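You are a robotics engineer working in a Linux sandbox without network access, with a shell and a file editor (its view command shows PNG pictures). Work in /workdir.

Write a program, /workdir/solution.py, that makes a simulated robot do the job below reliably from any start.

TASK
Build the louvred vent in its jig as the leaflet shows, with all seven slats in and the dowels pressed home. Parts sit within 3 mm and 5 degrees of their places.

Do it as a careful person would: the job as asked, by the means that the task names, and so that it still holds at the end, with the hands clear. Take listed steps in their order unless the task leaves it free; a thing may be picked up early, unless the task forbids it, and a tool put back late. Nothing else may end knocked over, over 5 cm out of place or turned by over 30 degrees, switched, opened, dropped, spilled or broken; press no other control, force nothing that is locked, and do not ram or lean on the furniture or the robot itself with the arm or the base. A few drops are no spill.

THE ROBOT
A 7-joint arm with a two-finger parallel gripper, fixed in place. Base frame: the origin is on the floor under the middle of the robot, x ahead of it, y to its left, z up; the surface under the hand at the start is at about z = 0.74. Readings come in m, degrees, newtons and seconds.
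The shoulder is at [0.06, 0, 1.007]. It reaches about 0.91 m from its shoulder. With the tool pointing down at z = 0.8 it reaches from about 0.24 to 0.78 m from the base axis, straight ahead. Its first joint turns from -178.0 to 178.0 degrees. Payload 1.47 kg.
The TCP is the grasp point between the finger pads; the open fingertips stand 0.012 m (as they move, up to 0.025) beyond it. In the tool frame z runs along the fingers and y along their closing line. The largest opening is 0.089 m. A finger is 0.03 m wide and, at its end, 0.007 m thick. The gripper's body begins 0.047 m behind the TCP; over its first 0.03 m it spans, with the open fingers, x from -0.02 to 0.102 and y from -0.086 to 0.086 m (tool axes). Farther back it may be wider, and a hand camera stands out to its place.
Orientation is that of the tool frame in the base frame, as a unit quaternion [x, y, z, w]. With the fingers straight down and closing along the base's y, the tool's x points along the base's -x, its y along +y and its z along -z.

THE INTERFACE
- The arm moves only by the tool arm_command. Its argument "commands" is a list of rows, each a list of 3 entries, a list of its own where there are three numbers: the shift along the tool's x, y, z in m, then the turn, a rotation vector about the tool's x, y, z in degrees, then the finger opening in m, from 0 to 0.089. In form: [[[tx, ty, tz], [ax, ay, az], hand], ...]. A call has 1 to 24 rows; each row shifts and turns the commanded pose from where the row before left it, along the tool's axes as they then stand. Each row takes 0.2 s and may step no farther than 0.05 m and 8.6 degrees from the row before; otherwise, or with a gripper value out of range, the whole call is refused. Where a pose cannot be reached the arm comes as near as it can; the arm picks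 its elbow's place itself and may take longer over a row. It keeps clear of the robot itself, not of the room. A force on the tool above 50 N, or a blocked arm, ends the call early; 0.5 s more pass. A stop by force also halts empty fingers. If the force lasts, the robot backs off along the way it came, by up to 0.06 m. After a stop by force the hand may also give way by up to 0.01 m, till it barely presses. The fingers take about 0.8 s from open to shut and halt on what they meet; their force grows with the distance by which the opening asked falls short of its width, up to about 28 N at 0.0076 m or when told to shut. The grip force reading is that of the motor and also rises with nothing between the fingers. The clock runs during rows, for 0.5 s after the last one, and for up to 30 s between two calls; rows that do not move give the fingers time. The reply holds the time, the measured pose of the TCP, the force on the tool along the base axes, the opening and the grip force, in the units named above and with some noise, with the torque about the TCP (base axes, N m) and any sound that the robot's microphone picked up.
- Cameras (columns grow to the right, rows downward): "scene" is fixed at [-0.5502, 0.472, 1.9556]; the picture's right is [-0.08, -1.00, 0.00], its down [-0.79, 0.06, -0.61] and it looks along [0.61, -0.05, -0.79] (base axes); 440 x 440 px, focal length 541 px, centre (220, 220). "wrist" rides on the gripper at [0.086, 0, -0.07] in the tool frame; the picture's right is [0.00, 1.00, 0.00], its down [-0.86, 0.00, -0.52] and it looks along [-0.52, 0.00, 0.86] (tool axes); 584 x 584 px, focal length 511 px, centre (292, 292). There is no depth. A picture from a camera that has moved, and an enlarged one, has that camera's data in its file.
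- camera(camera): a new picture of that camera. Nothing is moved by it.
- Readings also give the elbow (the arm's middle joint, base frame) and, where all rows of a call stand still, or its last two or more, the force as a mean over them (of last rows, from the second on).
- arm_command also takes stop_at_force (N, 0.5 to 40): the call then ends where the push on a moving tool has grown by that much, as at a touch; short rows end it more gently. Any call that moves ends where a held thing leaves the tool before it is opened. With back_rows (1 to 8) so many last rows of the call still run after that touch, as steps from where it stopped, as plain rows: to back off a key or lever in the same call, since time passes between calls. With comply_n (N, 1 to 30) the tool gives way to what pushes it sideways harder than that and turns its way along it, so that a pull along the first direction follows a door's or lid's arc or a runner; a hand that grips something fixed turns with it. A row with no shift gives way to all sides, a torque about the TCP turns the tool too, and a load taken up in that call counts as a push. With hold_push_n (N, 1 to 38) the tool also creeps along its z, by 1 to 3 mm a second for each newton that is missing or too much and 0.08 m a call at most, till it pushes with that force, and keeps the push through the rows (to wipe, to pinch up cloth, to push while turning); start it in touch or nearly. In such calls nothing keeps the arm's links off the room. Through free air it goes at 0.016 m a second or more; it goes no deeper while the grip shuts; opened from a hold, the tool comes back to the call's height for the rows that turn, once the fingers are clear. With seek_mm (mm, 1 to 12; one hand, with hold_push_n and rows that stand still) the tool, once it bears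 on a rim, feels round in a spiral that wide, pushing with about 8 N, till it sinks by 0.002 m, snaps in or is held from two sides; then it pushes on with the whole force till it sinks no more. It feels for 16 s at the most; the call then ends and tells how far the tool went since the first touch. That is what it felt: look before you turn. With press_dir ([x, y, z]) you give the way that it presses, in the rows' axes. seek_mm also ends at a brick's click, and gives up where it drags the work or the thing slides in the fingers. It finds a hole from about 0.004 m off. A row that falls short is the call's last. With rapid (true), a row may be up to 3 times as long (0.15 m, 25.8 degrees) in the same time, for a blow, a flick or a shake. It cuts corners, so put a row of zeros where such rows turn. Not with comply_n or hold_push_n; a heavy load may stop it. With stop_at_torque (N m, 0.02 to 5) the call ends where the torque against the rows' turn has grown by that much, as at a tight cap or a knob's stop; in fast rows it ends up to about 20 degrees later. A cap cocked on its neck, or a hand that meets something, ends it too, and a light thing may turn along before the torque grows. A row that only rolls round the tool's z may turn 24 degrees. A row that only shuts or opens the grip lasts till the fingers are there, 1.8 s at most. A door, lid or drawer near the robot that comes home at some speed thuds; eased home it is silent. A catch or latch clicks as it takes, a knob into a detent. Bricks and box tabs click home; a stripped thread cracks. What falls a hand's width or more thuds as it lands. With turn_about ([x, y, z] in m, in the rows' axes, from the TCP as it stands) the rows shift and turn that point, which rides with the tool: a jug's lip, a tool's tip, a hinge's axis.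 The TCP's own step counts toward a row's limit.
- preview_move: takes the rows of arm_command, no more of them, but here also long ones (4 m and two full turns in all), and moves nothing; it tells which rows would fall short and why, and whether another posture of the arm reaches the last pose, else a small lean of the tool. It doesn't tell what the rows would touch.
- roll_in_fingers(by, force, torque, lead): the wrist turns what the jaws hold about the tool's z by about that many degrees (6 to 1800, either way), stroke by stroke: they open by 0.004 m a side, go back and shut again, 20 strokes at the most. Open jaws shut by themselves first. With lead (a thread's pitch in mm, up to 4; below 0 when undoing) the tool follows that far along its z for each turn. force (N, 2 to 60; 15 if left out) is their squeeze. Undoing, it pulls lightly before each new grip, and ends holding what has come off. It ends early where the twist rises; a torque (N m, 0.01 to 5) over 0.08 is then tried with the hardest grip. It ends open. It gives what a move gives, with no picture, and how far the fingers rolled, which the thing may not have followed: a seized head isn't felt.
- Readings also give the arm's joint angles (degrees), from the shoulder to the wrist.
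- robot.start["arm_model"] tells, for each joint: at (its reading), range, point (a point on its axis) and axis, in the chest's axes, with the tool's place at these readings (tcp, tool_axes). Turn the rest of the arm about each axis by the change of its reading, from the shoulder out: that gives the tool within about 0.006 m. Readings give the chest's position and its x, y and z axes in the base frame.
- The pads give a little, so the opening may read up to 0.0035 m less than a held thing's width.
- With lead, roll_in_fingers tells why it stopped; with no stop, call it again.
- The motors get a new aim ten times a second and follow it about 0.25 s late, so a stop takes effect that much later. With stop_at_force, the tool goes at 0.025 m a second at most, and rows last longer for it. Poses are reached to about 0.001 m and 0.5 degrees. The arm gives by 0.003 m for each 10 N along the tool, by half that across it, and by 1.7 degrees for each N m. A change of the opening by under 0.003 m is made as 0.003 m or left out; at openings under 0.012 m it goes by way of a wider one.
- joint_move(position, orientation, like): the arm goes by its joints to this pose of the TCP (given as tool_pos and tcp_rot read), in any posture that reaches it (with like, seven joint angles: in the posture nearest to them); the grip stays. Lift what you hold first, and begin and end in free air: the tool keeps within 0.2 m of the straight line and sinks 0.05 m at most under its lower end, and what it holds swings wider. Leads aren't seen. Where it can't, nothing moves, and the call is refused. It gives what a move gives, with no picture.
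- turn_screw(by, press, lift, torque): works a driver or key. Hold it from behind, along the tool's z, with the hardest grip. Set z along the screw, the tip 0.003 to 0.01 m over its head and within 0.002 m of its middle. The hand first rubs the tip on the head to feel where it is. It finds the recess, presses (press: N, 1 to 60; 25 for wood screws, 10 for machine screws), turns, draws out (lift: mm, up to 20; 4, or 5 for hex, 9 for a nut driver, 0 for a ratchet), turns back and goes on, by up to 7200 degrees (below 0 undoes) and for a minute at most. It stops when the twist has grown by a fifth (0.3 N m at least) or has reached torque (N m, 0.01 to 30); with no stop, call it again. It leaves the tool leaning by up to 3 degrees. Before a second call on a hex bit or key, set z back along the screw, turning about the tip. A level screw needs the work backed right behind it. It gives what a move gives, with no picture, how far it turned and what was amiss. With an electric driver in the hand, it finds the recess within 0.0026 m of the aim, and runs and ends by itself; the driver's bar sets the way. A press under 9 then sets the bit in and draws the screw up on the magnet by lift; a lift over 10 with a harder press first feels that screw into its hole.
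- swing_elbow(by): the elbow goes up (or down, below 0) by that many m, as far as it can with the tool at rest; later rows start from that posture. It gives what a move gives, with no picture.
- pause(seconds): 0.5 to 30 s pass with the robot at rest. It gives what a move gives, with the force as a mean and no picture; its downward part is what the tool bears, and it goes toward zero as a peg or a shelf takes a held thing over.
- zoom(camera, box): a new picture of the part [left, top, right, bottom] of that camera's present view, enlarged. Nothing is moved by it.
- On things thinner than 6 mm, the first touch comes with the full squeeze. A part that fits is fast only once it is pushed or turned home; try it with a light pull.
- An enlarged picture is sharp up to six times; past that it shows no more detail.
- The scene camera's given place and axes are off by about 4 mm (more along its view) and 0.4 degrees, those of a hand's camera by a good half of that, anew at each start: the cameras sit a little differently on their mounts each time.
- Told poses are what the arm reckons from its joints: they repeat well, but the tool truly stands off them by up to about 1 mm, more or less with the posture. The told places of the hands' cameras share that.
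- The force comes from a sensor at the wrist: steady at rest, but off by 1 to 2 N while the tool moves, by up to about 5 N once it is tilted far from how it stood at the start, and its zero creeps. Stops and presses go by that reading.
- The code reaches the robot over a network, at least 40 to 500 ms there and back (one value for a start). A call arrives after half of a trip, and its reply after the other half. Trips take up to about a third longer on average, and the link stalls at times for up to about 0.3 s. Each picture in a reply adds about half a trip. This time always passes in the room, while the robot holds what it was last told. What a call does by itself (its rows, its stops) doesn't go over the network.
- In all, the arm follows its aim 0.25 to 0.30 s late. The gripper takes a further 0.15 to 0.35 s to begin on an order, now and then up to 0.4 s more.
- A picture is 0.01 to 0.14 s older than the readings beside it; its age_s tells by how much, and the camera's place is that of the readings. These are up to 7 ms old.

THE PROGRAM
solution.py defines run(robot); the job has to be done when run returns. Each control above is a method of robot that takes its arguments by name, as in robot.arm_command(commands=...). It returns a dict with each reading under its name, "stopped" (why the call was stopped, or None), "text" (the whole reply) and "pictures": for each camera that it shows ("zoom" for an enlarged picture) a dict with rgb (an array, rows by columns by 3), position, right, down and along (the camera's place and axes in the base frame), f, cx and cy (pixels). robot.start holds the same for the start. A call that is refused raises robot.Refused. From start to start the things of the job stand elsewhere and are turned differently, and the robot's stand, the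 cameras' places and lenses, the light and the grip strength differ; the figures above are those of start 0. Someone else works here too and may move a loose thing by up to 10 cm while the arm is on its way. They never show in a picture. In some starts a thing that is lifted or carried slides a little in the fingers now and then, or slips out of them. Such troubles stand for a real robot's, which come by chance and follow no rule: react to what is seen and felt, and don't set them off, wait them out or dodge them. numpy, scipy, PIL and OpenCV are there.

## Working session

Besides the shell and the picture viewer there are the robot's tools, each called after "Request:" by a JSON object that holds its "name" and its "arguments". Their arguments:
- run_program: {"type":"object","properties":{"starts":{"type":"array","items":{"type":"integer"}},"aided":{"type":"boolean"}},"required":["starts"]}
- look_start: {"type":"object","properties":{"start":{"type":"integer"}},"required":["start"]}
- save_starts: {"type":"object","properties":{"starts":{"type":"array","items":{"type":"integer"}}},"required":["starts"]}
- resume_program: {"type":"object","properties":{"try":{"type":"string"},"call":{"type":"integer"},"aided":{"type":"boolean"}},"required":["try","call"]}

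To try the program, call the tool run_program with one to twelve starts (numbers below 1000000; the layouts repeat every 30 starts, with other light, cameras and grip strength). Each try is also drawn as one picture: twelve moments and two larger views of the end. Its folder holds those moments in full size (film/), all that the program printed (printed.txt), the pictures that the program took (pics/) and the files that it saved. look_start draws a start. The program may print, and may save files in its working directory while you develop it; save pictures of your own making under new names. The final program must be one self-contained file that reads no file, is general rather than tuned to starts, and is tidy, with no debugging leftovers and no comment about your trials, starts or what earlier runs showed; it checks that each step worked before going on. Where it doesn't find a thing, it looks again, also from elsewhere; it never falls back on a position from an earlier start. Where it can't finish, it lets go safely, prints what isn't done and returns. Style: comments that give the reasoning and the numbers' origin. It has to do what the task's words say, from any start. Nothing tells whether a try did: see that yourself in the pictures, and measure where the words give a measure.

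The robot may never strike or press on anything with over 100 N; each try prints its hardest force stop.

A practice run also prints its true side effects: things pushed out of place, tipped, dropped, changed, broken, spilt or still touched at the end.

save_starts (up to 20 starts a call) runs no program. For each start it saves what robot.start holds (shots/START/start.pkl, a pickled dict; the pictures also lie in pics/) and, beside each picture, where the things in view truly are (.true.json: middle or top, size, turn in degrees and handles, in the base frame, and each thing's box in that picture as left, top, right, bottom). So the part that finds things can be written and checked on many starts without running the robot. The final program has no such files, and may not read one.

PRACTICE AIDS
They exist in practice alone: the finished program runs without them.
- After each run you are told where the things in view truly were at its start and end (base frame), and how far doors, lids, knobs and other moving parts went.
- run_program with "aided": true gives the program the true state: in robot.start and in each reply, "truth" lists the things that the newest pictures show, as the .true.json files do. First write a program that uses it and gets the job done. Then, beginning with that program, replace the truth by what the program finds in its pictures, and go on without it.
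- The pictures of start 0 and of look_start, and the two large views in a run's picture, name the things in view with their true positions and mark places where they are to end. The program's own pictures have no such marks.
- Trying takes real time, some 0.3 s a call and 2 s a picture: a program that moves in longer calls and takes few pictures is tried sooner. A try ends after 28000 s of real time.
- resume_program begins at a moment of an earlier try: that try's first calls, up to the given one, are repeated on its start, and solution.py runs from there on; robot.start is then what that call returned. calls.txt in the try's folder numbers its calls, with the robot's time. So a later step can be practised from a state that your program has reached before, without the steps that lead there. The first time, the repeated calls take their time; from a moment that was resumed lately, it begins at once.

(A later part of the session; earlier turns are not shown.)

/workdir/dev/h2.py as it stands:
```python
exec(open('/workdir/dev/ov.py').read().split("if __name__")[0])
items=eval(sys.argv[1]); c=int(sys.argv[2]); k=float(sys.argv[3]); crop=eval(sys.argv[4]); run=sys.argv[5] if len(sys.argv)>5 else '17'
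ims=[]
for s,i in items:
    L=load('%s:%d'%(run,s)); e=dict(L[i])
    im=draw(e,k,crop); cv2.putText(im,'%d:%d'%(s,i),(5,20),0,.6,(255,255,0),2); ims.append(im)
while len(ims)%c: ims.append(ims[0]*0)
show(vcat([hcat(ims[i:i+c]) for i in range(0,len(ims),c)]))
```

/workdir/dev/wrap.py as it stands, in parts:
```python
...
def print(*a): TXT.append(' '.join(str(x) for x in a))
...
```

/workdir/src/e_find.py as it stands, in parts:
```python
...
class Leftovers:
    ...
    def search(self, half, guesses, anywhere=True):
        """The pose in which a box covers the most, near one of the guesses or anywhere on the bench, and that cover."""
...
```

View /workdir/runs/042_start120/film.png

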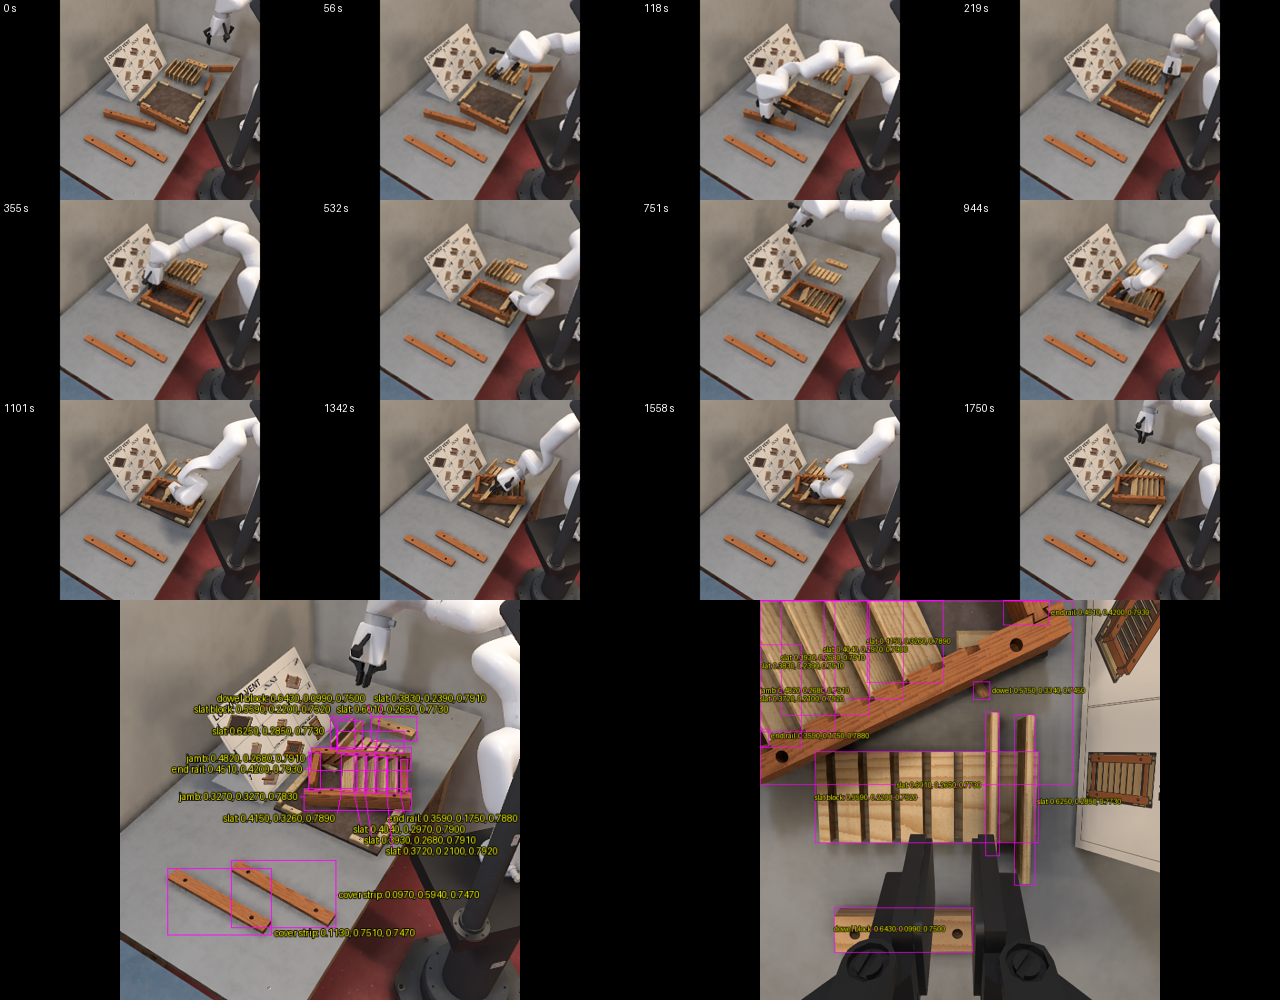

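```bash
cd /workdir && sed -n '335,425p' runs/042_start120/log.txt | cut -c1-210; sed -n '385,399p' runs/042_start120/calls.txt | cut -c1-250
```

```text
STEP 9 slat 6 call 333 t 684.6 real 859
    at [607.8 261.2 876.3 134.9] q [  15   40    4   76   18   75 -123] off [ 0.01 -0.05 -0.02]
    close see_part pic 77 [ 0.28  0.36  0.    0.    0.   -0.01]
    call 337 t 694.6 F [0.5, -0.2, -0.3] M [0.05, 0.08, 0.01] w 0.0168 
    call 339 t 698.1 F [0.7, -0.4, -0.7] M [0.07, 0.12, 0.01] w 0.0068 
    call 340 t 698.9 F [0.7, -0.2, -0.5] M [0.04, 0.12, 0.02] w 0.0068 
  picked slat grip [ -2.59   0.    38.28 176.39   0.    35.89] cost 0.46 w 0.0068
    at [325.5 358.1 856.3 -61.9] q [  49   -1   15  148  -94   36 -157] off [ 0.7  -0.61 -0.21]
    hold pic 78 True [-2.13  0.27 -7.19  0.15]
    fit see_frame pic 78 d [-0.02  0.21  0.03  0.    0.    0.12] share 0.96 n 179
    call 344 t 708.5 F [0.7, -0.1, -0.6] M [0.03, 0.03, 0.04] w 0.006 
    call 345 t 709.4 F [0.7, -0.1, -0.7] M [0.03, 0.02, 0.04] w 0.006 
    call 346 t 710.2 F [0.8, -0.2, -0.5] M [0.04, 0.05, 0.07] w 0.006 
    call 347 t 712.2 F [0.8, -0.3, -0.2] M [0.06, 0.06, 0.07] w 0.0 stopped in row 9: the held thing left the tool; the commanded pose is 
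    TEXT 347 [46.3, -0.5, 13.0, 147.9, -102.8, 31.2, -153.5] ]] | stopped in row 9: the held thing left the tool; the commanded pose is now the measured one
Trouble: the part slipped out of the fingers.
  recover call 347 w 0.0 [340.9 352.6 850.3 -60. ] [  46.   -0.   13.  148. -103.   31. -154.]
    call 353 t 718.8 F [0.9, -0.1, -0.6] M [0.05, 0.03, 0.05] w 0.0127 
TAKE stock pic 80 ['slat']
    at [  71.2  585.5 1086.2   88.9] q [ 75  -2  14 111   0  39   0] off [-0.21 -0.23  0.17]
    at [ 226.5  703.8 1081.3   76.7] q [70 22  8 88 -6 29  4] off [ 0.13 -0.25  0.33]
    at [ 426.5  569.5 1086.2   57.2] q [55 16  2 89 -1 44  1] off [-0.07 -0.39 -0.91]
    at [ 253.1  391.  1086.2   63.7] q [ 61 -31   2 138   2  42  -1] off [-0.4  -0.49  0.41]
    at [ 434.7  208.  1086.2   29. ] q [ 40 -33  -9 139  -9  43   7] off [-0.14 -0.32 -0.02]
    at [ 613.6  381.4 1086.2   34.6] q [41 16 -7 90  3 43 -2] off [-0.05  0.31 -0.43]
    at [ 805.9  194.8 1086.2   14.6] q [ 20  42 -12  50  10  57  -4] off [-0.08  0.03 -0.33]
    at [ 627.7   26.  1086.2    2.6] q [ 10  -5  -7 115  -1  38   0] off [ 0.1  -0.37  0.12]
    leftovers 8 pics cover 1.39 (array([389.2, 394.5, 801.9, -20.4]), array([-0.58,  0.52,  0.62]))
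    at [394.5 408.8 922.9  69.6] q [ 46  10   4 114   2  50 -21] off [-0.04  0.01 -0.69]
    at [403.5 389.1 922.9 -20.4] q [ 53  10  -3 112  -7  56  75] off [-0.09 -0.08  0.21]
    at [ 383.8  380.1  922.9 -110.4] q [ 54  12  -3 108  -2  65 161] off [-0.06  0.25  0.32]
    at [374.8 399.8 922.9 159.6] q [  43   11    6  110    5   61 -112] off [0.27 0.11 0.05]
    leftovers 12 pics cover 6.07 (array([379.5, 395.9, 791.8, -24.1]), array([-0.33,  0.74,  0.59]))
    fit find_fallen pic 80 d [-0.16 -0.2  -0.15  1.41 -1.09  0.76] share 0.94 n 1974
    fit find_fallen pic 80 d [-0.    0.    0.   -0.   -0.02  0.01] share 0.94 n 1972
FALLEN slat [(array([379.3, 396. , 791.6, -24.6]), array([-0.31,  0.76,  0.58]))]
STOCK [('cover strip', 114, 750, 747, -136), ('cover strip', 98, 593, 747, -137), ('dowel block', 644, 99, 750, 45), ('slat block', 561, 220, 752, 135), ('slat', 627, 286, 773, 135), ('dowel', 698, 191, 745, 13
STEP 9 slat 6 call 385 t 797.1 real 978
    at [303.  338.3 873.6 168.7] q [ 35  -6   0 156 100  51 155] off [-0.83 -0.09 -0.38]
    close see_part pic 92 [-0.21 -0.06  0.38 -0.29 -0.05 -0.16]
    call 392 t 829.5 F [1.0, -0.2, 0.0] M [0.04, 0.06, 0.14] w 0.0172 
    call 394 t 832.7 F [0.0, -1.3, -3.4] M [0.1, 0.56, -0.02] w 0.0075 
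    call 395 t 833.6 F [-0.8, -1.5, -3.1] M [0.11, 0.55, -0.06] w 0.0075 
    call 396 t 834.4 F [-0.9, -1.3, -2.9] M [0.06, 0.61, -0.03] w 0.0075 
  picked slat grip [ -68.44    0.     40.72   -0.   -165.     -0.  ] cost 1.5 w 0.0075
    call 397 t 837.2 F [0.8, -0.8, 0.4] M [0.04, 0.05, 0.08] w 0.0 stopped in row 11: the force on the tool passed its limit at 64 N (the
    TEXT 397 [32.3, 2.2, 0.6, 133.1, 67.4, 52.0, 140.2] -0.0002, -0.0001, 1.0]] | stops so far: 1, the hardest at 64 N | stopped in row 11: the force on the tool passed its limit at 64 N (the readings are from 
Trouble: a move was stopped: stopped in row 11: the force on the tool passed its limit at 64 N (the readings are from after the stop); the commanded pose is now the measured one.
  recover call 397 w 0.0 [ 379.7  368.4  918.4 -158.2] [ 32.   2.   1. 133.  67.  52. 140.]
    call 403 t 843.9 F [1.3, 0.0, -0.2] M [0.04, 0.13, 0.15] w 0.0127 
TAKE stock pic 94 ['slat']
    call 406 t 852.2 F [1.2, -0.2, 0.2] M [0.05, 0.16, 0.03] w 0.0888 
    call 407 t 853.0 F [1.3, -0.2, 0.1] M [0.04, 0.17, 0.02] w 0.0888 
    at [ 571.1   25.9 1086.2    2.9] q [  3 -16   0 126   0  39   0] off [-0.39  0.14  0.41]
    at [ 749.5  194.2 1086.2   15.7] q [11 25  6 76 -4 48  2] off [ 0.31 -0.02  0.02]
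    at [ 558.1  380.  1086.2   37.3] q [ 30   6   8 102  -2  40   1] off [-0.28 -0.07  0.48]
    at [ 379.4  206.  1086.2   32.8] q [ 30 -44   3 146   3  46  -2] off [-0.34 -0.03  0.21]
    at [ 200.4  389.5 1086.2   70.2] q [ 69 -36   1 142   1  43  -1] off [-0.23 -0.04  0.04]
    at [ 372.2  568.3 1086.2   61.2] q [62 11 -1 96  0 42  0] off [ 0.11 -0.1  -0.1 ]
    at [ 186.4  762.5 1086.2   80.6] q [77 42  7 49 -6 58  2] off [-0.18 -0.01 -0.39]
    at [  18.   585.7 1086.2   94.1] q [ 83  -1  11 111   0  39   0] off [-0.24  0.27  0.62]
    leftovers 8 pics cover 1.67 (array([392.7, 407.3, 775.4, 132.6]), array([0.14, 0.48, 0.87]))
    at [ 386.9  393.1  896.4 -112.4] q [ 51  16   0 107  -2  62 164] off [0.19 0.21 0.13]
    SWING 2 [ 24.  16.  29. 111.  -2.  54. -80.] [ 50.  15.   0. 111.   8.  54. -87.] [ 50.  15.   0. 111.   7.  54. -87.]
    at [382.3 418.6 896.4 132.6] q [ 49  15   2 111   7  54 -86] off [ 0.66  0.   -0.43]
    at [404.  417.7 896.4  42.6] q [ 56  14  -6 114   1  47   8] off [-0.21  0.   -0.22]
    at [403.1 396.  896.4 -47.4] q [ 51  15   1 110  -7  56 103] off [-0.14 -0.43 -0.01]
    leftovers 12 pics cover 9.45 (array([386.2, 404.9, 815.9, 133.6]), array([ 0.25,  0.64, -0.73]))
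    fit find_fallen pic 94 d [-3.8  -0.53  1.59 -0.1   0.59 -0.08] share 0.79 n 1569
    fit find_fallen pic 94 d [-0.   -0.02  0.03 -0.02  0.01  0.01] share 0.79 n 1570
FALLEN slat [(array([389. , 403. , 813.4, -46. ]), array([-0.25,  0.64,  0.72]))]
STOCK [('cover strip', 115, 751, 747, 45), ('cover strip', 98, 593, 747, -137), ('dowel block', 644, 99, 750, 45), ('slat', 627, 286, 773, 135), ('slat block', 561, 220, 752, 135), ('dowel', 697, 191, 745, 132)
STEP 9 slat 6 call 439 t 922.0 real 1102
    at [351.4 345.2 887.2 114.4] q [ 50  -7   5 148 -79  25   7] off [-0.02 -0.21 -0.36]
    close see_part pic 106 [-0.48 -0.11  0.87 -0.06  0.33 -0.18]
    call 444 t 942.4 F [1.1, -0.2, 0.6] M [0.03, 0.18, 0.05] w 0.0168 
    call 446 t 945.7 F [0.7, -0.1, -3.1] M [0.25, 0.27, 0.02] w 0.0072 
  picked slat grip [ -3.68  -0.    35.87   0.   150.     0.  ] cost 1.0 w 0.0072
    at [541.3 196.2 849.4 -45.2] q [19 30 -9 98 30 74 42] off [-0.02  0.73 -0.08]
    call 450 t 959.1 F [1.0, -0.2, 0.6] M [0.0, 0.15, 0.05] w 0.0072 stopped in row 22: the force on the tool changed by as much as was ask
  set down [539.2 198.  773.  134.8]
  stage axis 2 onward True 264
    at [541.  196.1 876.3 134.8] q [  14   24    0  101   21   69 -131] off [0.36 0.08 0.24]
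    close see_part pic 107 [ 0.26  0.25  0.    0.    0.   -0.16]
    call 458 t 978.1 F [1.1, -0.1, 0.2] M [0.02, 0.13, 0.04] w 0.0164 
    call 460 t 981.4 F [1.2, -0.1, -0.1] M [0.03, 0.18, 0.05] w 0.0068 
  picked slat grip [ -2.59   0.    38.28 176.39   0.    35.89] cost 0.46 w 0.0068
    call 463 t 989.7 F [1.2, -0.8, 5.7] M [0.04, -0.17, 0.02] w 0.0072 
    call 464 t 990.8 F [1.3, -0.5, 2.6] M [0.05, 0.09, 0.1] w 0.0072 stopped in row 1: the force on the tool changed by as much as was aske
Trouble: a pose was not reached.
  recover call 464 w 0.0072 [326.2 359.9 859.9 -61.8] [  44.   -2.   21.  148.  -95.   36. -157.]
385 797.2 s camera
386 811.7 s arm_command
387 817.1 s arm_command
388 822.5 s arm_command
389 824.0 s arm_command
390 824.1 s camera
391 826.2 s arm_command
392 829.5 s arm_command
393 831.1 s arm_command
394 832.7 s arm_command
395 833.6 s arm_command
396 834.4 s arm_command
397 837.2 s arm_command
398 837.2 s camera
399 837.4 s camera
```

```bash
cd /workdir && cat src/b_arm.py
```

```text
# ---------------------------------------------------------------------------- the hand and the arm

OPEN = 0.089
PAD = 0.015            # half the width of a pad
DOWN = turn('x', 180)  # fingers down, the camera on the +x side
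STRAIGHT = 23          # joint 4 with the arm stretched
CAMERA_TILT = 31.15    # the wrist camera looks this far from the fingers' direction
WRIST_CAMERA = shift(0.0856, 0, -0.0696) @ turn('y', -CAMERA_TILT) @ turn('z', 90)


def tip(opening):
    """How far the fingertips stand beyond the TCP; the linkage swings them along an arc."""
    return np.interp(opening, [0, 0.02, 0.045, 0.07, OPEN], [0.0244, 0.0252, 0.0236, 0.0185, 0.0124])


def finger_boxes(opening):
    """Pads, their backing and the linkage in the tool frame, as measured on the hand's outline."""
    t, w = tip(opening), opening / 2
    elbow_y = np.interp(opening, [0, 0.02, 0.045, OPEN], [0.051, 0.061, 0.071, 0.086])
    elbow_z = np.interp(opening, [0, 0.02, 0.045, OPEN], [-0.036, -0.041, -0.049, -0.066])
    boxes = []
    for side in (-1, 1):
        boxes += [box((-PAD, PAD), (side * w, side * (w + 0.007)), (t - 0.040, t)),
                  box((-0.008, 0.008), (side * (w + 0.007), side * (w + 0.0135)), (t - 0.050, t - 0.008)),
                  box((-0.014, 0.014), (side * (w + 0.004), side * (w + 0.016)), (t - 0.066, t - 0.038))]
        a, b = np.array([0, side * (w + 0.014), t - 0.047]), np.array([0, side * elbow_y, elbow_z])
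        slope = np.degrees(np.arctan2(b[2] - a[2], b[1] - a[1]))
        boxes.append((shift(*(a + b) / 2) @ turn('x', slope) @ shift(z=-side * 0.006),
                      np.array([0.007, np.linalg.norm(b - a) / 2, 0.007])))
    return boxes


BODY_BOXES = [box((-0.028, 0.028), (-0.052, 0.052), (-0.080, -0.047)),
              box((-0.036, 0.036), (-0.052, 0.052), (-0.150, -0.080)),
              box((-0.058, -0.034), (-0.017, 0.017), (-0.120, -0.080)),   # the cable's plug
              box((0.071, 0.108), (-0.014, 0.014), (-0.100, -0.063)),     # the camera
              box((-0.045, 0.045), (-0.045, 0.045), (-0.290, -0.150))]    # the last wrist link
BODY_POINTS = box_outline(BODY_BOXES, 0.008)


class Hand:
    """The hand at one opening, with what it holds, as boxes and as points on their edges."""

    def __init__(self, opening, load=()):
        fingers = finger_boxes(opening)
        self.loaded, self.boxes = bool(load), fingers + BODY_BOXES + list(load)
        self.points = np.vstack([box_outline(fingers + list(load), 0.005), BODY_POINTS])

    def lowest(self, T):
        return (self.points @ T[2, :3]).min() + T[2, 3]


bare_hand = functools.cache(Hand)


class Kinematics:
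    """The arm's model from robot.start, used to choose poses that it reaches in an easy posture."""

    def __init__(self, start):
        model, chest = start['arm_model'], np.array(start['chest position'])
        self.zero = np.array(model['at'])
        self.low, self.high = np.array(model['range']).T + [[5], [-5]]
        self.points = np.array(model['point']) + chest
        self.axes = np.array(model['axis']) / np.linalg.norm(model['axis'], axis=1)[:, None]
        self.tool = pose(Rotation.from_matrix(np.array(model['tool_axes']).T).as_matrix(), model['tcp'] + chest)
        self.shoulder = self.points[1]

    def forward(self, q):
        """The tool's pose, and a point on and the direction of each joint's axis."""
        turns = Rotation.from_rotvec(self.axes * np.radians(q - self.zero)[:, None]).as_matrix()
        R, t = np.eye(3), np.zeros(3)
        points, axes = np.empty((7, 3)), np.empty((7, 3))
        for i in range(7):
            points[i], axes[i] = R @ self.points[i] + t, R @ self.axes[i]
            R = R @ turns[i]
            t = points[i] - R @ self.points[i]
        return pose(R, t) @ self.tool, points, axes

    def bearing(self, point):
        return heading(point - self.shoulder)

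    def radius(self, point):
        return np.linalg.norm((point - self.shoulder)[:2])

    def solve_from(self, T, q, bend=15):
        """Damped Newton steps with joint 3 held, since it only swings the elbow.

        The elbow has to stay bent by `bend`; 15 degrees leave 6 mm of reach for the model's error.
        """
        q, free = np.array(q, float), [0, 1, 3, 4, 5, 6]
        for _ in range(30):
            now, points, axes = self.forward(q)
            error = np.r_[T[:3, 3] - now[:3, 3], 0.3 * rotvec(T @ inv(now))]
            if np.linalg.norm(error) < 0.3 * MM:
                return q if q[3] > STRAIGHT + bend else None
            J = np.vstack([np.cross(axes, now[:3, 3] - points).T, 0.3 * axes.T])[:, free]
            step = np.degrees(np.linalg.solve(J.T @ J + 2e-4 * np.eye(6), J.T @ error))
            q[free] += step * min(1, 25 / np.abs(step).max())
            q = np.clip(q, self.low, self.high)
        return None

    def solve(self, T, strict=True):
        """Joint angles that reach T with the elbow up and, if strict, the wrist bent inward; or None."""
        behind = apply(T, (0, 0, -0.247))  # where the last joint's axis passes the wrist
        span = np.linalg.norm(behind - self.shoulder)
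        if strict and (not 0.17 < span < 0.72 or self.radius(behind) < 0.13):
            return None
        arm = [self.bearing(behind), np.interp(span, (0.2, 0.45, 0.7), (-30, 5, 65)), 0,
               np.interp(span, (0.2, 0.45, 0.7), (170, 125, 30))]
        wrist = self.forward(np.r_[arm, 0, 0, 0])[0][:3, :3].T @ T[:3, :3]
        q5, q6, q7 = heading(-wrist[:, 2]), np.degrees(np.arccos(wrist[2, 2])), -heading(wrist[2])
        for roll in (q7, -np.sign(q7) * 165)[:1 + (abs(q7) > 150)]:
            q = self.solve_from(T, np.clip(arm + [q5, q6, roll], self.low, self.high), 15 if strict else 5)
            if q is not None and (not strict or q[3] < 175 and q[5] > 12 and abs(q[4]) < 120):
                return q
        return None

    @staticmethod
    def strain(q):
        """Zero for an easy posture, about one where the arm is nearly stretched or folded, or a joint near its end.

        Turned by more than about 105 degrees, the arm comes near the robot's body.
        """
        return (np.maximum([(abs(q[0]) - 100) / 7, (60 - q[3]) / 20, (q[3] - 155) / 15, (abs(q[4]) - 80) / 40,
                            (30 - q[5]) / 20, (abs(q[6]) - 155) / 15], 0) ** 2).sum()

    def link_points(self, q):
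        """The centre line of the forearm and wrist; these links are about 0.05 m in radius."""
        points = self.forward(q)[1]
        return np.vstack([np.linspace(points[3], points[4], 8), np.linspace(points[4], points[6], 4)])


class Arm:
    """Sends rows. They are relative to the commanded pose, so that pose is kept here as `aim`."""

    def __init__(self, robot):
        self.robot = robot
        self.reply = robot.start
        self.kinematics = Kinematics(robot.start)
        self.aim = self.measured
        self.aim_is_exact = False
        self.opening = OPEN

    @property
    def measured(self):
        return pose(Rotation.from_quat(self.reply['tcp_rot']).as_matrix(), self.reply['tool_pos'])

    @property
    def joints(self):
        return np.array(self.reply['joint angles'])

    def follow(self, poses, step=0.03, degrees=7.0, rest=0, **options):
        """Go through the poses in straight lines; returns the reason of a stop, or None."""
        path = [self.aim]
        for T in poses:
            start = path[-1]
            distance, angle = apart(start, T)
            count = int(max(1, np.ceil(distance / step - 1e-6), np.ceil(angle / degrees - 1e-6)))
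            path += [between(start, T, (i + 1) / count) for i in range(count)]
        path += [path[-1]] * rest
        for first in range(0, len(path) - 1, 24):
            part = path[first:first + 25]
            steps = [inv(A) @ B for A, B in zip(part, part[1:])]
            rows = [[D[:3, 3].tolist(), np.degrees(rotvec(D)).tolist(), float(self.opening)] for D in steps]
            self.reply = self.robot.arm_command(commands=rows, **options)
            self.aim = part[-1]
            if self.reply['stopped']:
                self.aim = self.stopped_at(part)
                self.aim_is_exact = False
                if 'left the tool' in self.reply['stopped']:
                    raise Trouble('the part slipped out of the fingers')
                return self.reply['stopped']
            if 'out of reach' in self.reply['text']:
                self.aim, self.aim_is_exact = self.measured, False
                raise Trouble('a pose is out of reach')
        return None

    def stopped_at(self, path):
        """After a stop at a touch the commanded pose lies on the row's line, abreast of the tool."""
        row = re.search(r'row (\d+)', self.reply['stopped'])
        if not row or "row's line" not in self.reply['stopped']:
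            return self.measured
        A, B = path[int(row.group(1)) - 1], path[int(row.group(1))]
        line = B[:3, 3] - A[:3, 3]
        if np.linalg.norm(line) < 1e-6:
            return B
        along = (self.measured[:3, 3] - A[:3, 3]) @ line / (line @ line)
        return pose(B[:3, :3], A[:3, 3] + along * line)

    def move(self, *poses, **options):
        """A move through free air, which has to arrive."""
        stopped = self.follow(poses, **options)
        if stopped:
            raise Trouble('a move was stopped: ' + stopped)
        # At rest the tool stands within about 1 mm and 0.7 degrees; after a wide swing it needs time to get there.
        before = None
        for limit in (1.1, 1.2, 1.3, 1.6, 2.5, 4):
            goal, now = self.aim, self.measured
            distance, angle = apart(now, goal)
            if distance < limit * MM and angle < 0.7 * limit:
                return
            if before is not None and apart(before, now)[0] < 0.5 * MM:   # it rests, so `aim` has drifted from the robot's
                self.aim, self.aim_is_exact = now, False
            before = now
            if self.follow([goal], stop_at_force=5):
                break
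        self.aim, self.aim_is_exact = self.measured, False
        raise Trouble('a pose was not reached')

    def set_fingers(self, opening):
        self.opening = opening
        self.follow([self.aim], rest=2)
        return self.reply['width']

    def take_posture(self, q):
        """In free air: take that posture by the joints, which also makes `aim` exact again."""
        if self.aim_is_exact and np.abs(self.joints - q).max() < 3:
            return
        try:
            self.reply = self.robot.joint_move(position=self.aim[:3, 3].tolist(), like=q.tolist(),
                                               orientation=Rotation.from_matrix(self.aim[:3, :3]).as_quat().tolist())
        except self.robot.Refused:
            return
        self.aim_is_exact = not self.reply['stopped']
        if self.reply['stopped']:
            self.aim = self.measured
            raise Trouble('a change of posture was stopped')
```

```bash
cd /workdir && OMP_NUM_THREADS=1 python dev/h2.py '[(120,88),(120,89),(120,90),(120,92),(120,93),(120,103)]' 3 0.85 None 42; ls runs/042_start120/pics | sed -n '95,104p'
```

```text
210_wrist.json
210_wrist.png
218_wrist.json
218_wrist.png
224_wrist.json
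224_wrist.png
227_scene.json
227_scene.png
228_wrist.json
228_wrist.png
```

View /workdir/pics/v.png

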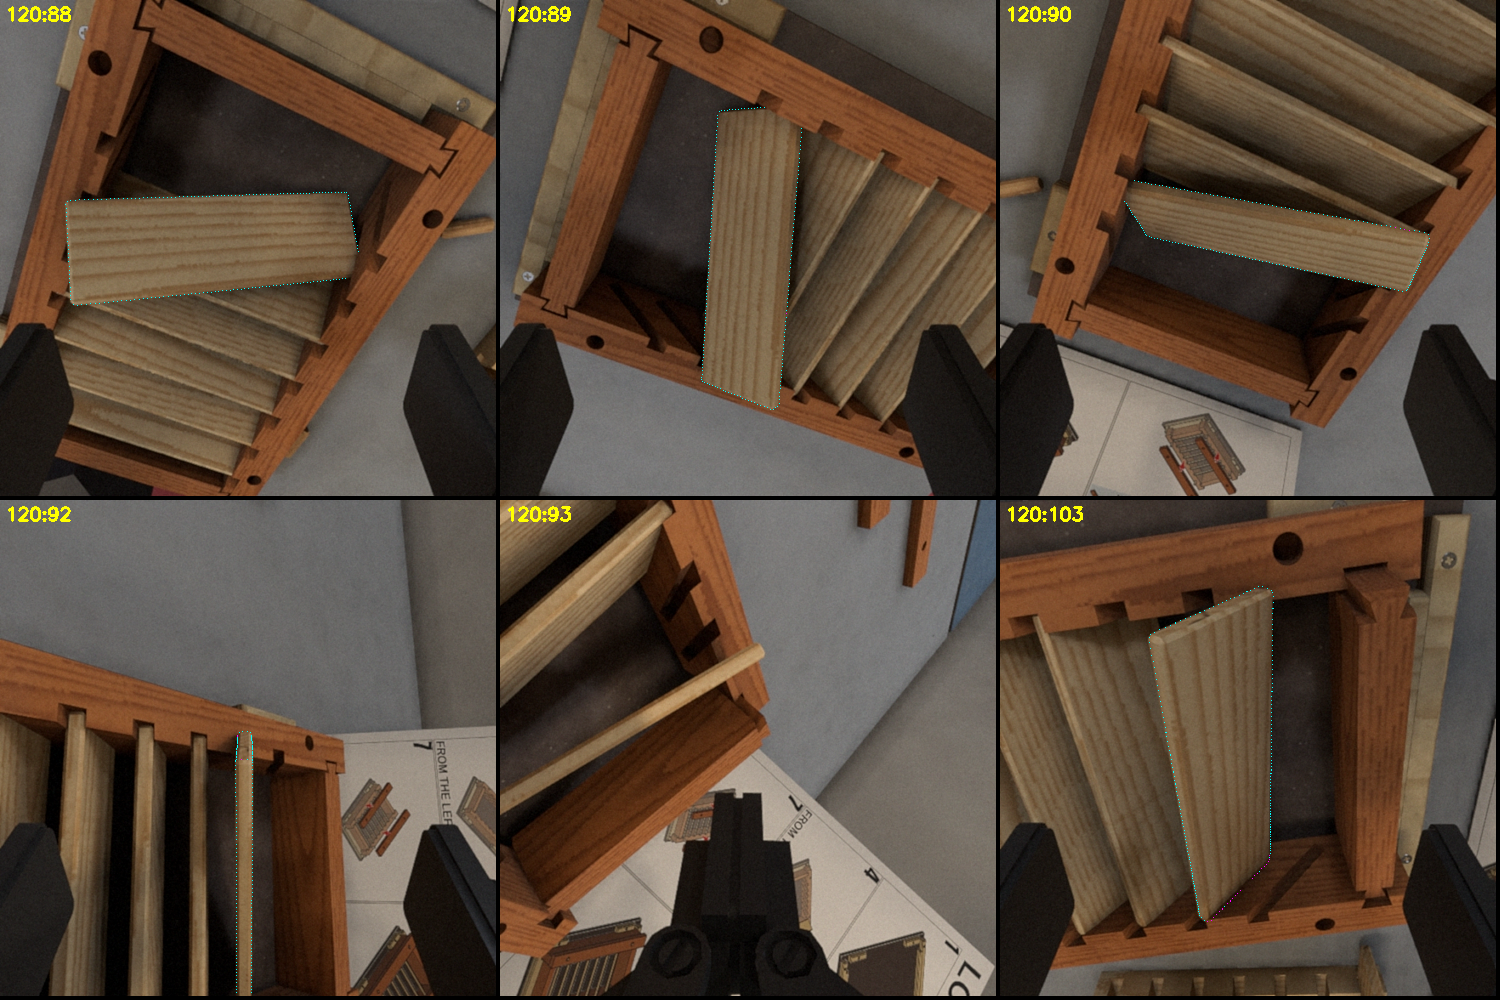

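```bash
cd /workdir && cat > /tmp/t3.py <<'E'
import glob,re,numpy as np,collections
res=collections.defaultdict(list)
for f in sorted(glob.glob('runs/03[3-6]_*/log.txt')+glob.glob('runs/04[12]_*/log.txt')):
    L=open(f).read().split('\n')
    for i,l in enumerate(L):
        if l.startswith('  picked'):
            kind=l.split('grip')[0][9:].strip(); c=[]
            j=i-1
            while L[j].startswith('    call') or L[j].startswith('    TEXT'):
                m=re.search(r'F (\[.*?\]) M (\[.*?\]) w ([\d.]+)',L[j])
                if m: c.append((eval(m[1]),eval(m[2]),float(m[3])))
                j-=1
            c=c[::-1]
            if len(c)>=2: res[kind].append((np.subtract(c[-1][0],c[0][0]),np.subtract(c[-1][1],c[0][1]),f,i))
for k,v in res.items():
    z=np.array([a[0][2] for a in v]); m=np.array([np.linalg.norm(a[1]) for a in v])
    print(k,len(v),np.percentile(z,[0,1,10,50,90,100]).round(2),np.percentile(m,[50,90,99,100]).round(2))
    for a in v:
        if a[0][2]<np.median(z)-1.0: print('   ',a[0].round(1),a[1].round(2),a[2],a[3])
E
python /tmp/t3.py; cat src/a_head.py
```

```text
left jamb 71 [-2.1  -2.03 -1.6  -1.3  -1.    0.6 ] [0.04 0.08 0.11 0.12]
right jamb 79 [-1.9  -1.9  -1.6  -1.3  -1.08 -0.8 ] [0.04 0.08 0.11 0.12]
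end rail 153 [-1.5 -1.2 -0.9 -0.6 -0.4  0.2] [0.03 0.07 0.11 0.12]
slat 503 [-3.7 -1.  -0.7 -0.4 -0.2  0.3] [0.04 0.07 0.11 0.58]
    [-1.  -1.5 -2.9] [-0.45 -0.07  0.14] runs/035_start64/log.txt 322
    [-1.9 -1.1 -2.9] [ 0.02  0.55 -0.17] runs/042_start120/log.txt 378
    [-0.4  0.1 -3.7] [ 0.22  0.09 -0.03] runs/042_start120/log.txt 411
dowel 425 [-1.1  -0.68 -0.5  -0.2   0.1   0.4 ] [0.04 0.07 0.11 0.14]
cover strip 155 [-1.3  -1.25 -1.1  -0.7  -0.3   0.1 ] [0.04 0.08 0.12 0.16]
"""Build the louvred vent: two jambs, two end rails, seven slats, four dowels, two cover strips.

Poses are 4 x 4 matrices in the base frame, lengths are metres and angles degrees.
The jig's frame has its origin in the middle of the plate's top, x along the jambs and away
from the robot, y to the left and z up.
"""
import contextlib
import copy
import functools
import itertools
import re

import cv2
import numpy as np
import scipy.fft
from scipy.ndimage import gaussian_filter1d, maximum_filter1d
from scipy.spatial import ConvexHull
from scipy.spatial.transform import Rotation

MM = 0.001
UP = np.array([0, 0, 1.0])


class Trouble(Exception):
    """A step did not work; the caller may look again and retry."""


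class NoWay(Trouble):
    """No clear way leads to a pose."""


# ---------------------------------------------------------------------------- poses

def pose(rot=None, pos=(0, 0, 0)):
    T = np.eye(4)
    if rot is not None:
        T[:3, :3] = rot
    T[:3, 3] = pos
    return T


def shift(x=0.0, y=0.0, z=0.0):
    return pose(pos=(x, y, z))


def turn(axis, degrees):
    return pose(Rotation.from_euler(axis, degrees, degrees=True).as_matrix())


def nudge(v):
    """A pose from a shift (m) and a rotation vector (rad)."""
    return pose(Rotation.from_rotvec(v[3:]).as_matrix(), v[:3])


def inv(T):
    return pose(T[:3, :3].T, -T[:3, :3].T @ T[:3, 3])


def apply(T, points):
    return np.asarray(points) @ T[:3, :3].T + T[:3, 3]


def rotvec(T):
    return Rotation.from_matrix(T[:3, :3]).as_rotvec()


def apart(A, B):
    """Distance and angle between two poses."""
    D = inv(A) @ B
    return np.linalg.norm(D[:3, 3]), np.degrees(np.linalg.norm(rotvec(D)))


def between(A, B, s):
    """The pose a fraction s of the way from A to B."""
    rot = A[:3, :3] @ Rotation.from_rotvec(s * rotvec(inv(A) @ B)).as_matrix()
    return pose(rot, A[:3, 3] + s * (B[:3, 3] - A[:3, 3]))


def flat(x, y, z, heading):
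    return shift(x, y, z) @ turn('z', heading)


def heading(v):
    return np.degrees(np.arctan2(v[1], v[0]))


def wrap(degrees):
    return (degrees + 180) % 360 - 180


def raised(T, by):
    return shift(z=by) @ T


def box(x, y, z):
    """A box from its three spans, as (pose, half sizes)."""
    spans = np.array([x, y, z], float)
    return pose(pos=spans.mean(1)), np.abs(spans[:, 1] - spans[:, 0]) / 2


def placed(T, boxes):
    return [(T @ B, half) for B, half in boxes]


CORNERS = np.array(list(itertools.product((-1, 1), repeat=3)), float)


def box_outline(boxes, spacing):
    """Points along the twelve edges of each box."""
    points = []
    for B, half in boxes:
        for axis in range(3):
            along = np.linspace(-1, 1, 2 + int(2 * half[axis] / spacing))
            for corner in CORNERS[CORNERS[:, axis] > 0]:
                line = np.tile(corner, (len(along), 1))
                line[:, axis] = along
                points.append(apply(B, line * half))
    return np.vstack(points)


def gap(points, boxes):
    """Least distance from the points to the boxes, below zero inside one."""
    middle = points.mean(0)
    reach = np.linalg.norm(points - middle, axis=1).max()
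    least = 0.05
    for B, half in boxes:
        if np.linalg.norm(np.maximum(np.abs((middle - B[:3, 3]) @ B[:3, :3]) - half, 0)) - reach > max(least, 0):
            continue
        out = np.abs((points - B[:3, 3]) @ B[:3, :3]) - half
        least = min(least, (np.linalg.norm(np.maximum(out, 0), axis=1) + np.minimum(out.max(1), 0)).min())
    return least


def first_hit(eye, rays, boxes):
    """How far along each ray, in its own lengths, it first meets a box; infinite if it meets none."""
    first = np.full(len(rays), np.inf)
    for B, half in boxes:
        origin, along = (eye - B[:3, 3]) @ B[:3, :3], rays @ B[:3, :3]
        along[np.abs(along) < 1e-9] = 1e-9
        a, b = (-half - origin) / along, (half - origin) / along
        enter, leave = np.minimum(a, b).max(1), np.maximum(a, b).min(1)
        first = np.where((enter < leave) & (leave > 0), np.minimum(first, enter), first)
    return first
```

```bash
cd /workdir && sed -n '306,330p' runs/035_start64/log.txt | cut -c1-200; grep -h FALLEN runs/03[0-6]_*/log.txt runs/04*/log.txt | grep "array" | sed 's/array//g; s/  */ /g' | awk '{printf "%s | ", $0}' | sed 's/FALLEN //g'
```

```text
    at [  15.9  642.1 1086.1   93.9] q [84 10 11 98 -3 42  2] off [-0.5   0.52  0.35]
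    leftovers 8 pics cover 1.19 (array([396.4, 430.3, 772.8,  93.9]), array([-0.24,  0.97, -0.1 ]))
    at [ 381.1  429.3  893.8 -176.1] q [  46   20    6  103    3   62 -134] off [-0.31  0.02 -0.05]
    at [395.3 445.6 893.8  93.9] q [ 56  18  -4 108   7  50 -47] off [-0.24  0.25  0.36]
    at [411.7 431.3 893.8   3.9] q [ 52  18   1 108  -6  50  52] off [0.29 0.25 0.31]
    at [397.4 415.  893.8 -86.1] q [ 60  20  -8 103  -1  62 139] off [-0.02  0.61 -0.12]
    leftovers 12 pics cover 6.85 (array([404.5, 416.6, 790.3, -65.3]), array([0.36, 0.7 , 0.62]))
    fit find_fallen pic 67 d [-0.12 -0.13  1.18  3.61  2.34 -1.22] share 0.83 n 1570
    fit find_fallen pic 67 d [-0.01  0.07  0.03  0.05  0.05 -0.06] share 0.84 n 1576
FALLEN slat [(array([403.5, 416.6, 791. , -64.2]), array([0.31, 0.75, 0.59]))]
STOCK [('cover strip', 188, 741, 747, 47), ('cover strip', 98, 559, 747, 46), ('dowel block', 644, 100, 750, 45), ('slat block', 552, 203, 752, 143), ('dowel', 698, 406, 745, 58), ('dowel', 395, 156, 
STEP 10 slat 7 call 308 t 644.1 real 762
    at [351.1 339.6 873.4 115.8] q [  62   -4   -1  150 -100   39   24] off [0.17 0.09 1.02]
    close see_part pic 79 [ 0.05  0.54 -0.02  1.96  0.02 -0.25]
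    call 313 t 670.5 F [0.5, -1.1, -1.1] M [0.14, -0.06, 0.14] w 0.0164 
    call 315 t 673.9 F [-0.6, -2.7, -3.3] M [-0.26, -0.07, 0.31] w 0.0071 
    call 316 t 674.7 F [-0.5, -2.6, -4.0] M [-0.31, -0.13, 0.28] w 0.0071 
  picked slat grip [ 70.    -0.    37.68   0.   180.     0.  ] cost 1.0 w 0.0071
    at [495.5 246.  849.4 -37.2] q [ 45  15 -16 120   6  46  62] off [ 0.04 -0.29  0.82]
    call 320 t 687.7 F [0.5, -0.5, 0.5] M [0.11, 0.06, 0.0] w 0.0067 stopped in row 21: the force on the tool changed by as much as was ask
  set down [552.8 203.7 772.9 142.8]
  stage axis 2 onward True 264
    at [555.8 201.5 875.8 142.8] q [  12   33    0   88   23   81 -138] off [-0.44 -0.1   0.29]
    close see_part pic 80 [0.21 1.39 0.   0.   0.   0.  ]
    call 328 t 707.1 F [0.5, -0.4, 0.2] M [0.01, 0.03, -0.03] w 0.0172 
right jamb [(([492.1, 519.8, 762.9, 3.9]), ([0., 0., 1.]))] | dowel [(([859.8, 16.3, 744.9, 9.2]), ([0., 0., 1.]))] | slat [(([554.7, 168. , 800.9, 169.8]), ([0.01, 1. , 0.04]))] | slat [(([486.4, 262.3, 790.8, -70. ]), ([-0.31, 0.75, 0.58]))] | slat [(([487.7, 257.1, 812.3, -93.6]), ([0.02, 1. , 0.01]))] | right jamb [(([477.2, 528.2, 762.8, -3.1]), ([0., 0., 1.]))] | right jamb [(([ 264.6, 621. , 762.7, -123.9]), ([0., 0., 1.]))] | right jamb [(([ 69.5, 590.4, 763.2, 42.9]), ([ 0., -0., 1.]))] | right jamb [(([227.1, 526.1, 763.2, 47. ]), ([-0., 0., -1.]))] | right jamb [(([308.7, 568.1, 763.2, 46.8]), ([ 0., 0., -1.]))] | right jamb [(([249.9, 519.8, 763.2, 45.2]), ([-0., 0., -1.]))] | right jamb [(([222.2, 547.1, 763.2, 45. ]), ([ 0., -0., -1.]))] | right jamb [(([ 249. , 575.6, 763.2, -135.2]), ([-0., 0., -1.]))] | right jamb [(([ 283.7, 552.9, 763.2, -134.9]), ([ 0., 0., -1.]))] | right jamb [(([ 166.2, 433.2, 889.6, -176.9]), ([-1., -0., 0.]))] | right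 jamb [(([166.1, 433.1, 889.7, 166.5]), ([-1., -0., 0.]))] | right jamb [(([ 78. , 677.1, 762.3, 39.2]), ([0., 0., 1.]))] | end rail [(([227.5, 414.1, 788.7, 126.4]), ([-0.39, 0.92, 0.05]))] | end rail [(([ 550.2, 141.2, 748.3, -128.3]), ([0., 1., 0.]))] | right jamb [(([354.7, 429. , 788.6, 45.1]), ([ 0. , -0.01, 1. ]))] | slat [(([ 381.6, 343.7, 750.9, -123.9]), ([-0.04, 0.98, 0.19]))] | slat [(([ 509.7, 54.5, 780.5, -124.6]), ([0.32, 0.94, 0.13]))] | slat [(([ 476.3, -168.6, 823.5, -145.1]), ([-1. , -0. , 0.01]))] | left jamb [(([424.4, 315.3, 752.1, -3.3]), ([0., 1., 0.]))] | right jamb [(([401.4, 371. , 781.6, 45. ]), ([-0.05, -0. , 1. ]))] | right jamb [(([ 97.9, 632.1, 759. , 47.1]), ([ 0. , -0.93, 0.37]))] | slat [(([403.5, 416.6, 791. , -64.2]), ([0.31, 0.75, 0.59]))] | end rail [(([314.1, 175.5, 762.9, 83. ]), ([0., 0., 1.]))] | dowel [(([ 859.6, 15.2, 744.9, -170.6]), ([0., 0., 1.]))] | end rail [(([426.2, 156.9, 749.5, 149.4]), ([ 0., -1., 0.]))] | right jamb [(([403.1, 375.7, 776.4, 45.1]), ([ 0. , -0.11, 0.99]))] | end rail [(([ 369.4, 266.7, 761. , -136.2]), ([0. , 0.79, 0.61]))] | slat [(([380.8, 458.8, 780. , 106.2]), ([-0.28, 0.95, 0.14]))] | end rail [(([171.9, 349.4, 800.2, -45.7]), ([-0.37, -0.01, 0.93]))] | end rail [(([362.7, 200. , 748.7, 138.6]), ([0., 1., 0.]))] | left jamb [(([425.4, 203.3, 751.9, 1. ]), ([ 0., -1., -0.]))] | right jamb [(([327. , 457.1, 788.7, 44.8]), ([ 0. , -0.01, 1. ]))] | end rail [(([317.7, 184.1, 792.8, -52.8]), ([-0.44, -0.06, 0.9 ]))] | dowel [(([357.3, 191.5, 745.3, 42.1]), ([0., 0., 1.]))] | slat [(([302.5, 429.6, 782.6, 106.3]), ([-0.36, 0.93, 0.05]))] | slat [(([379.3, 396. , 791.6, -24.6]), ([-0.31, 0.76, 0.58]))] | slat [(([389. , 403. , 813.4, -46. ]), ([-0.25, 0.64, 0.72]))] | 
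```

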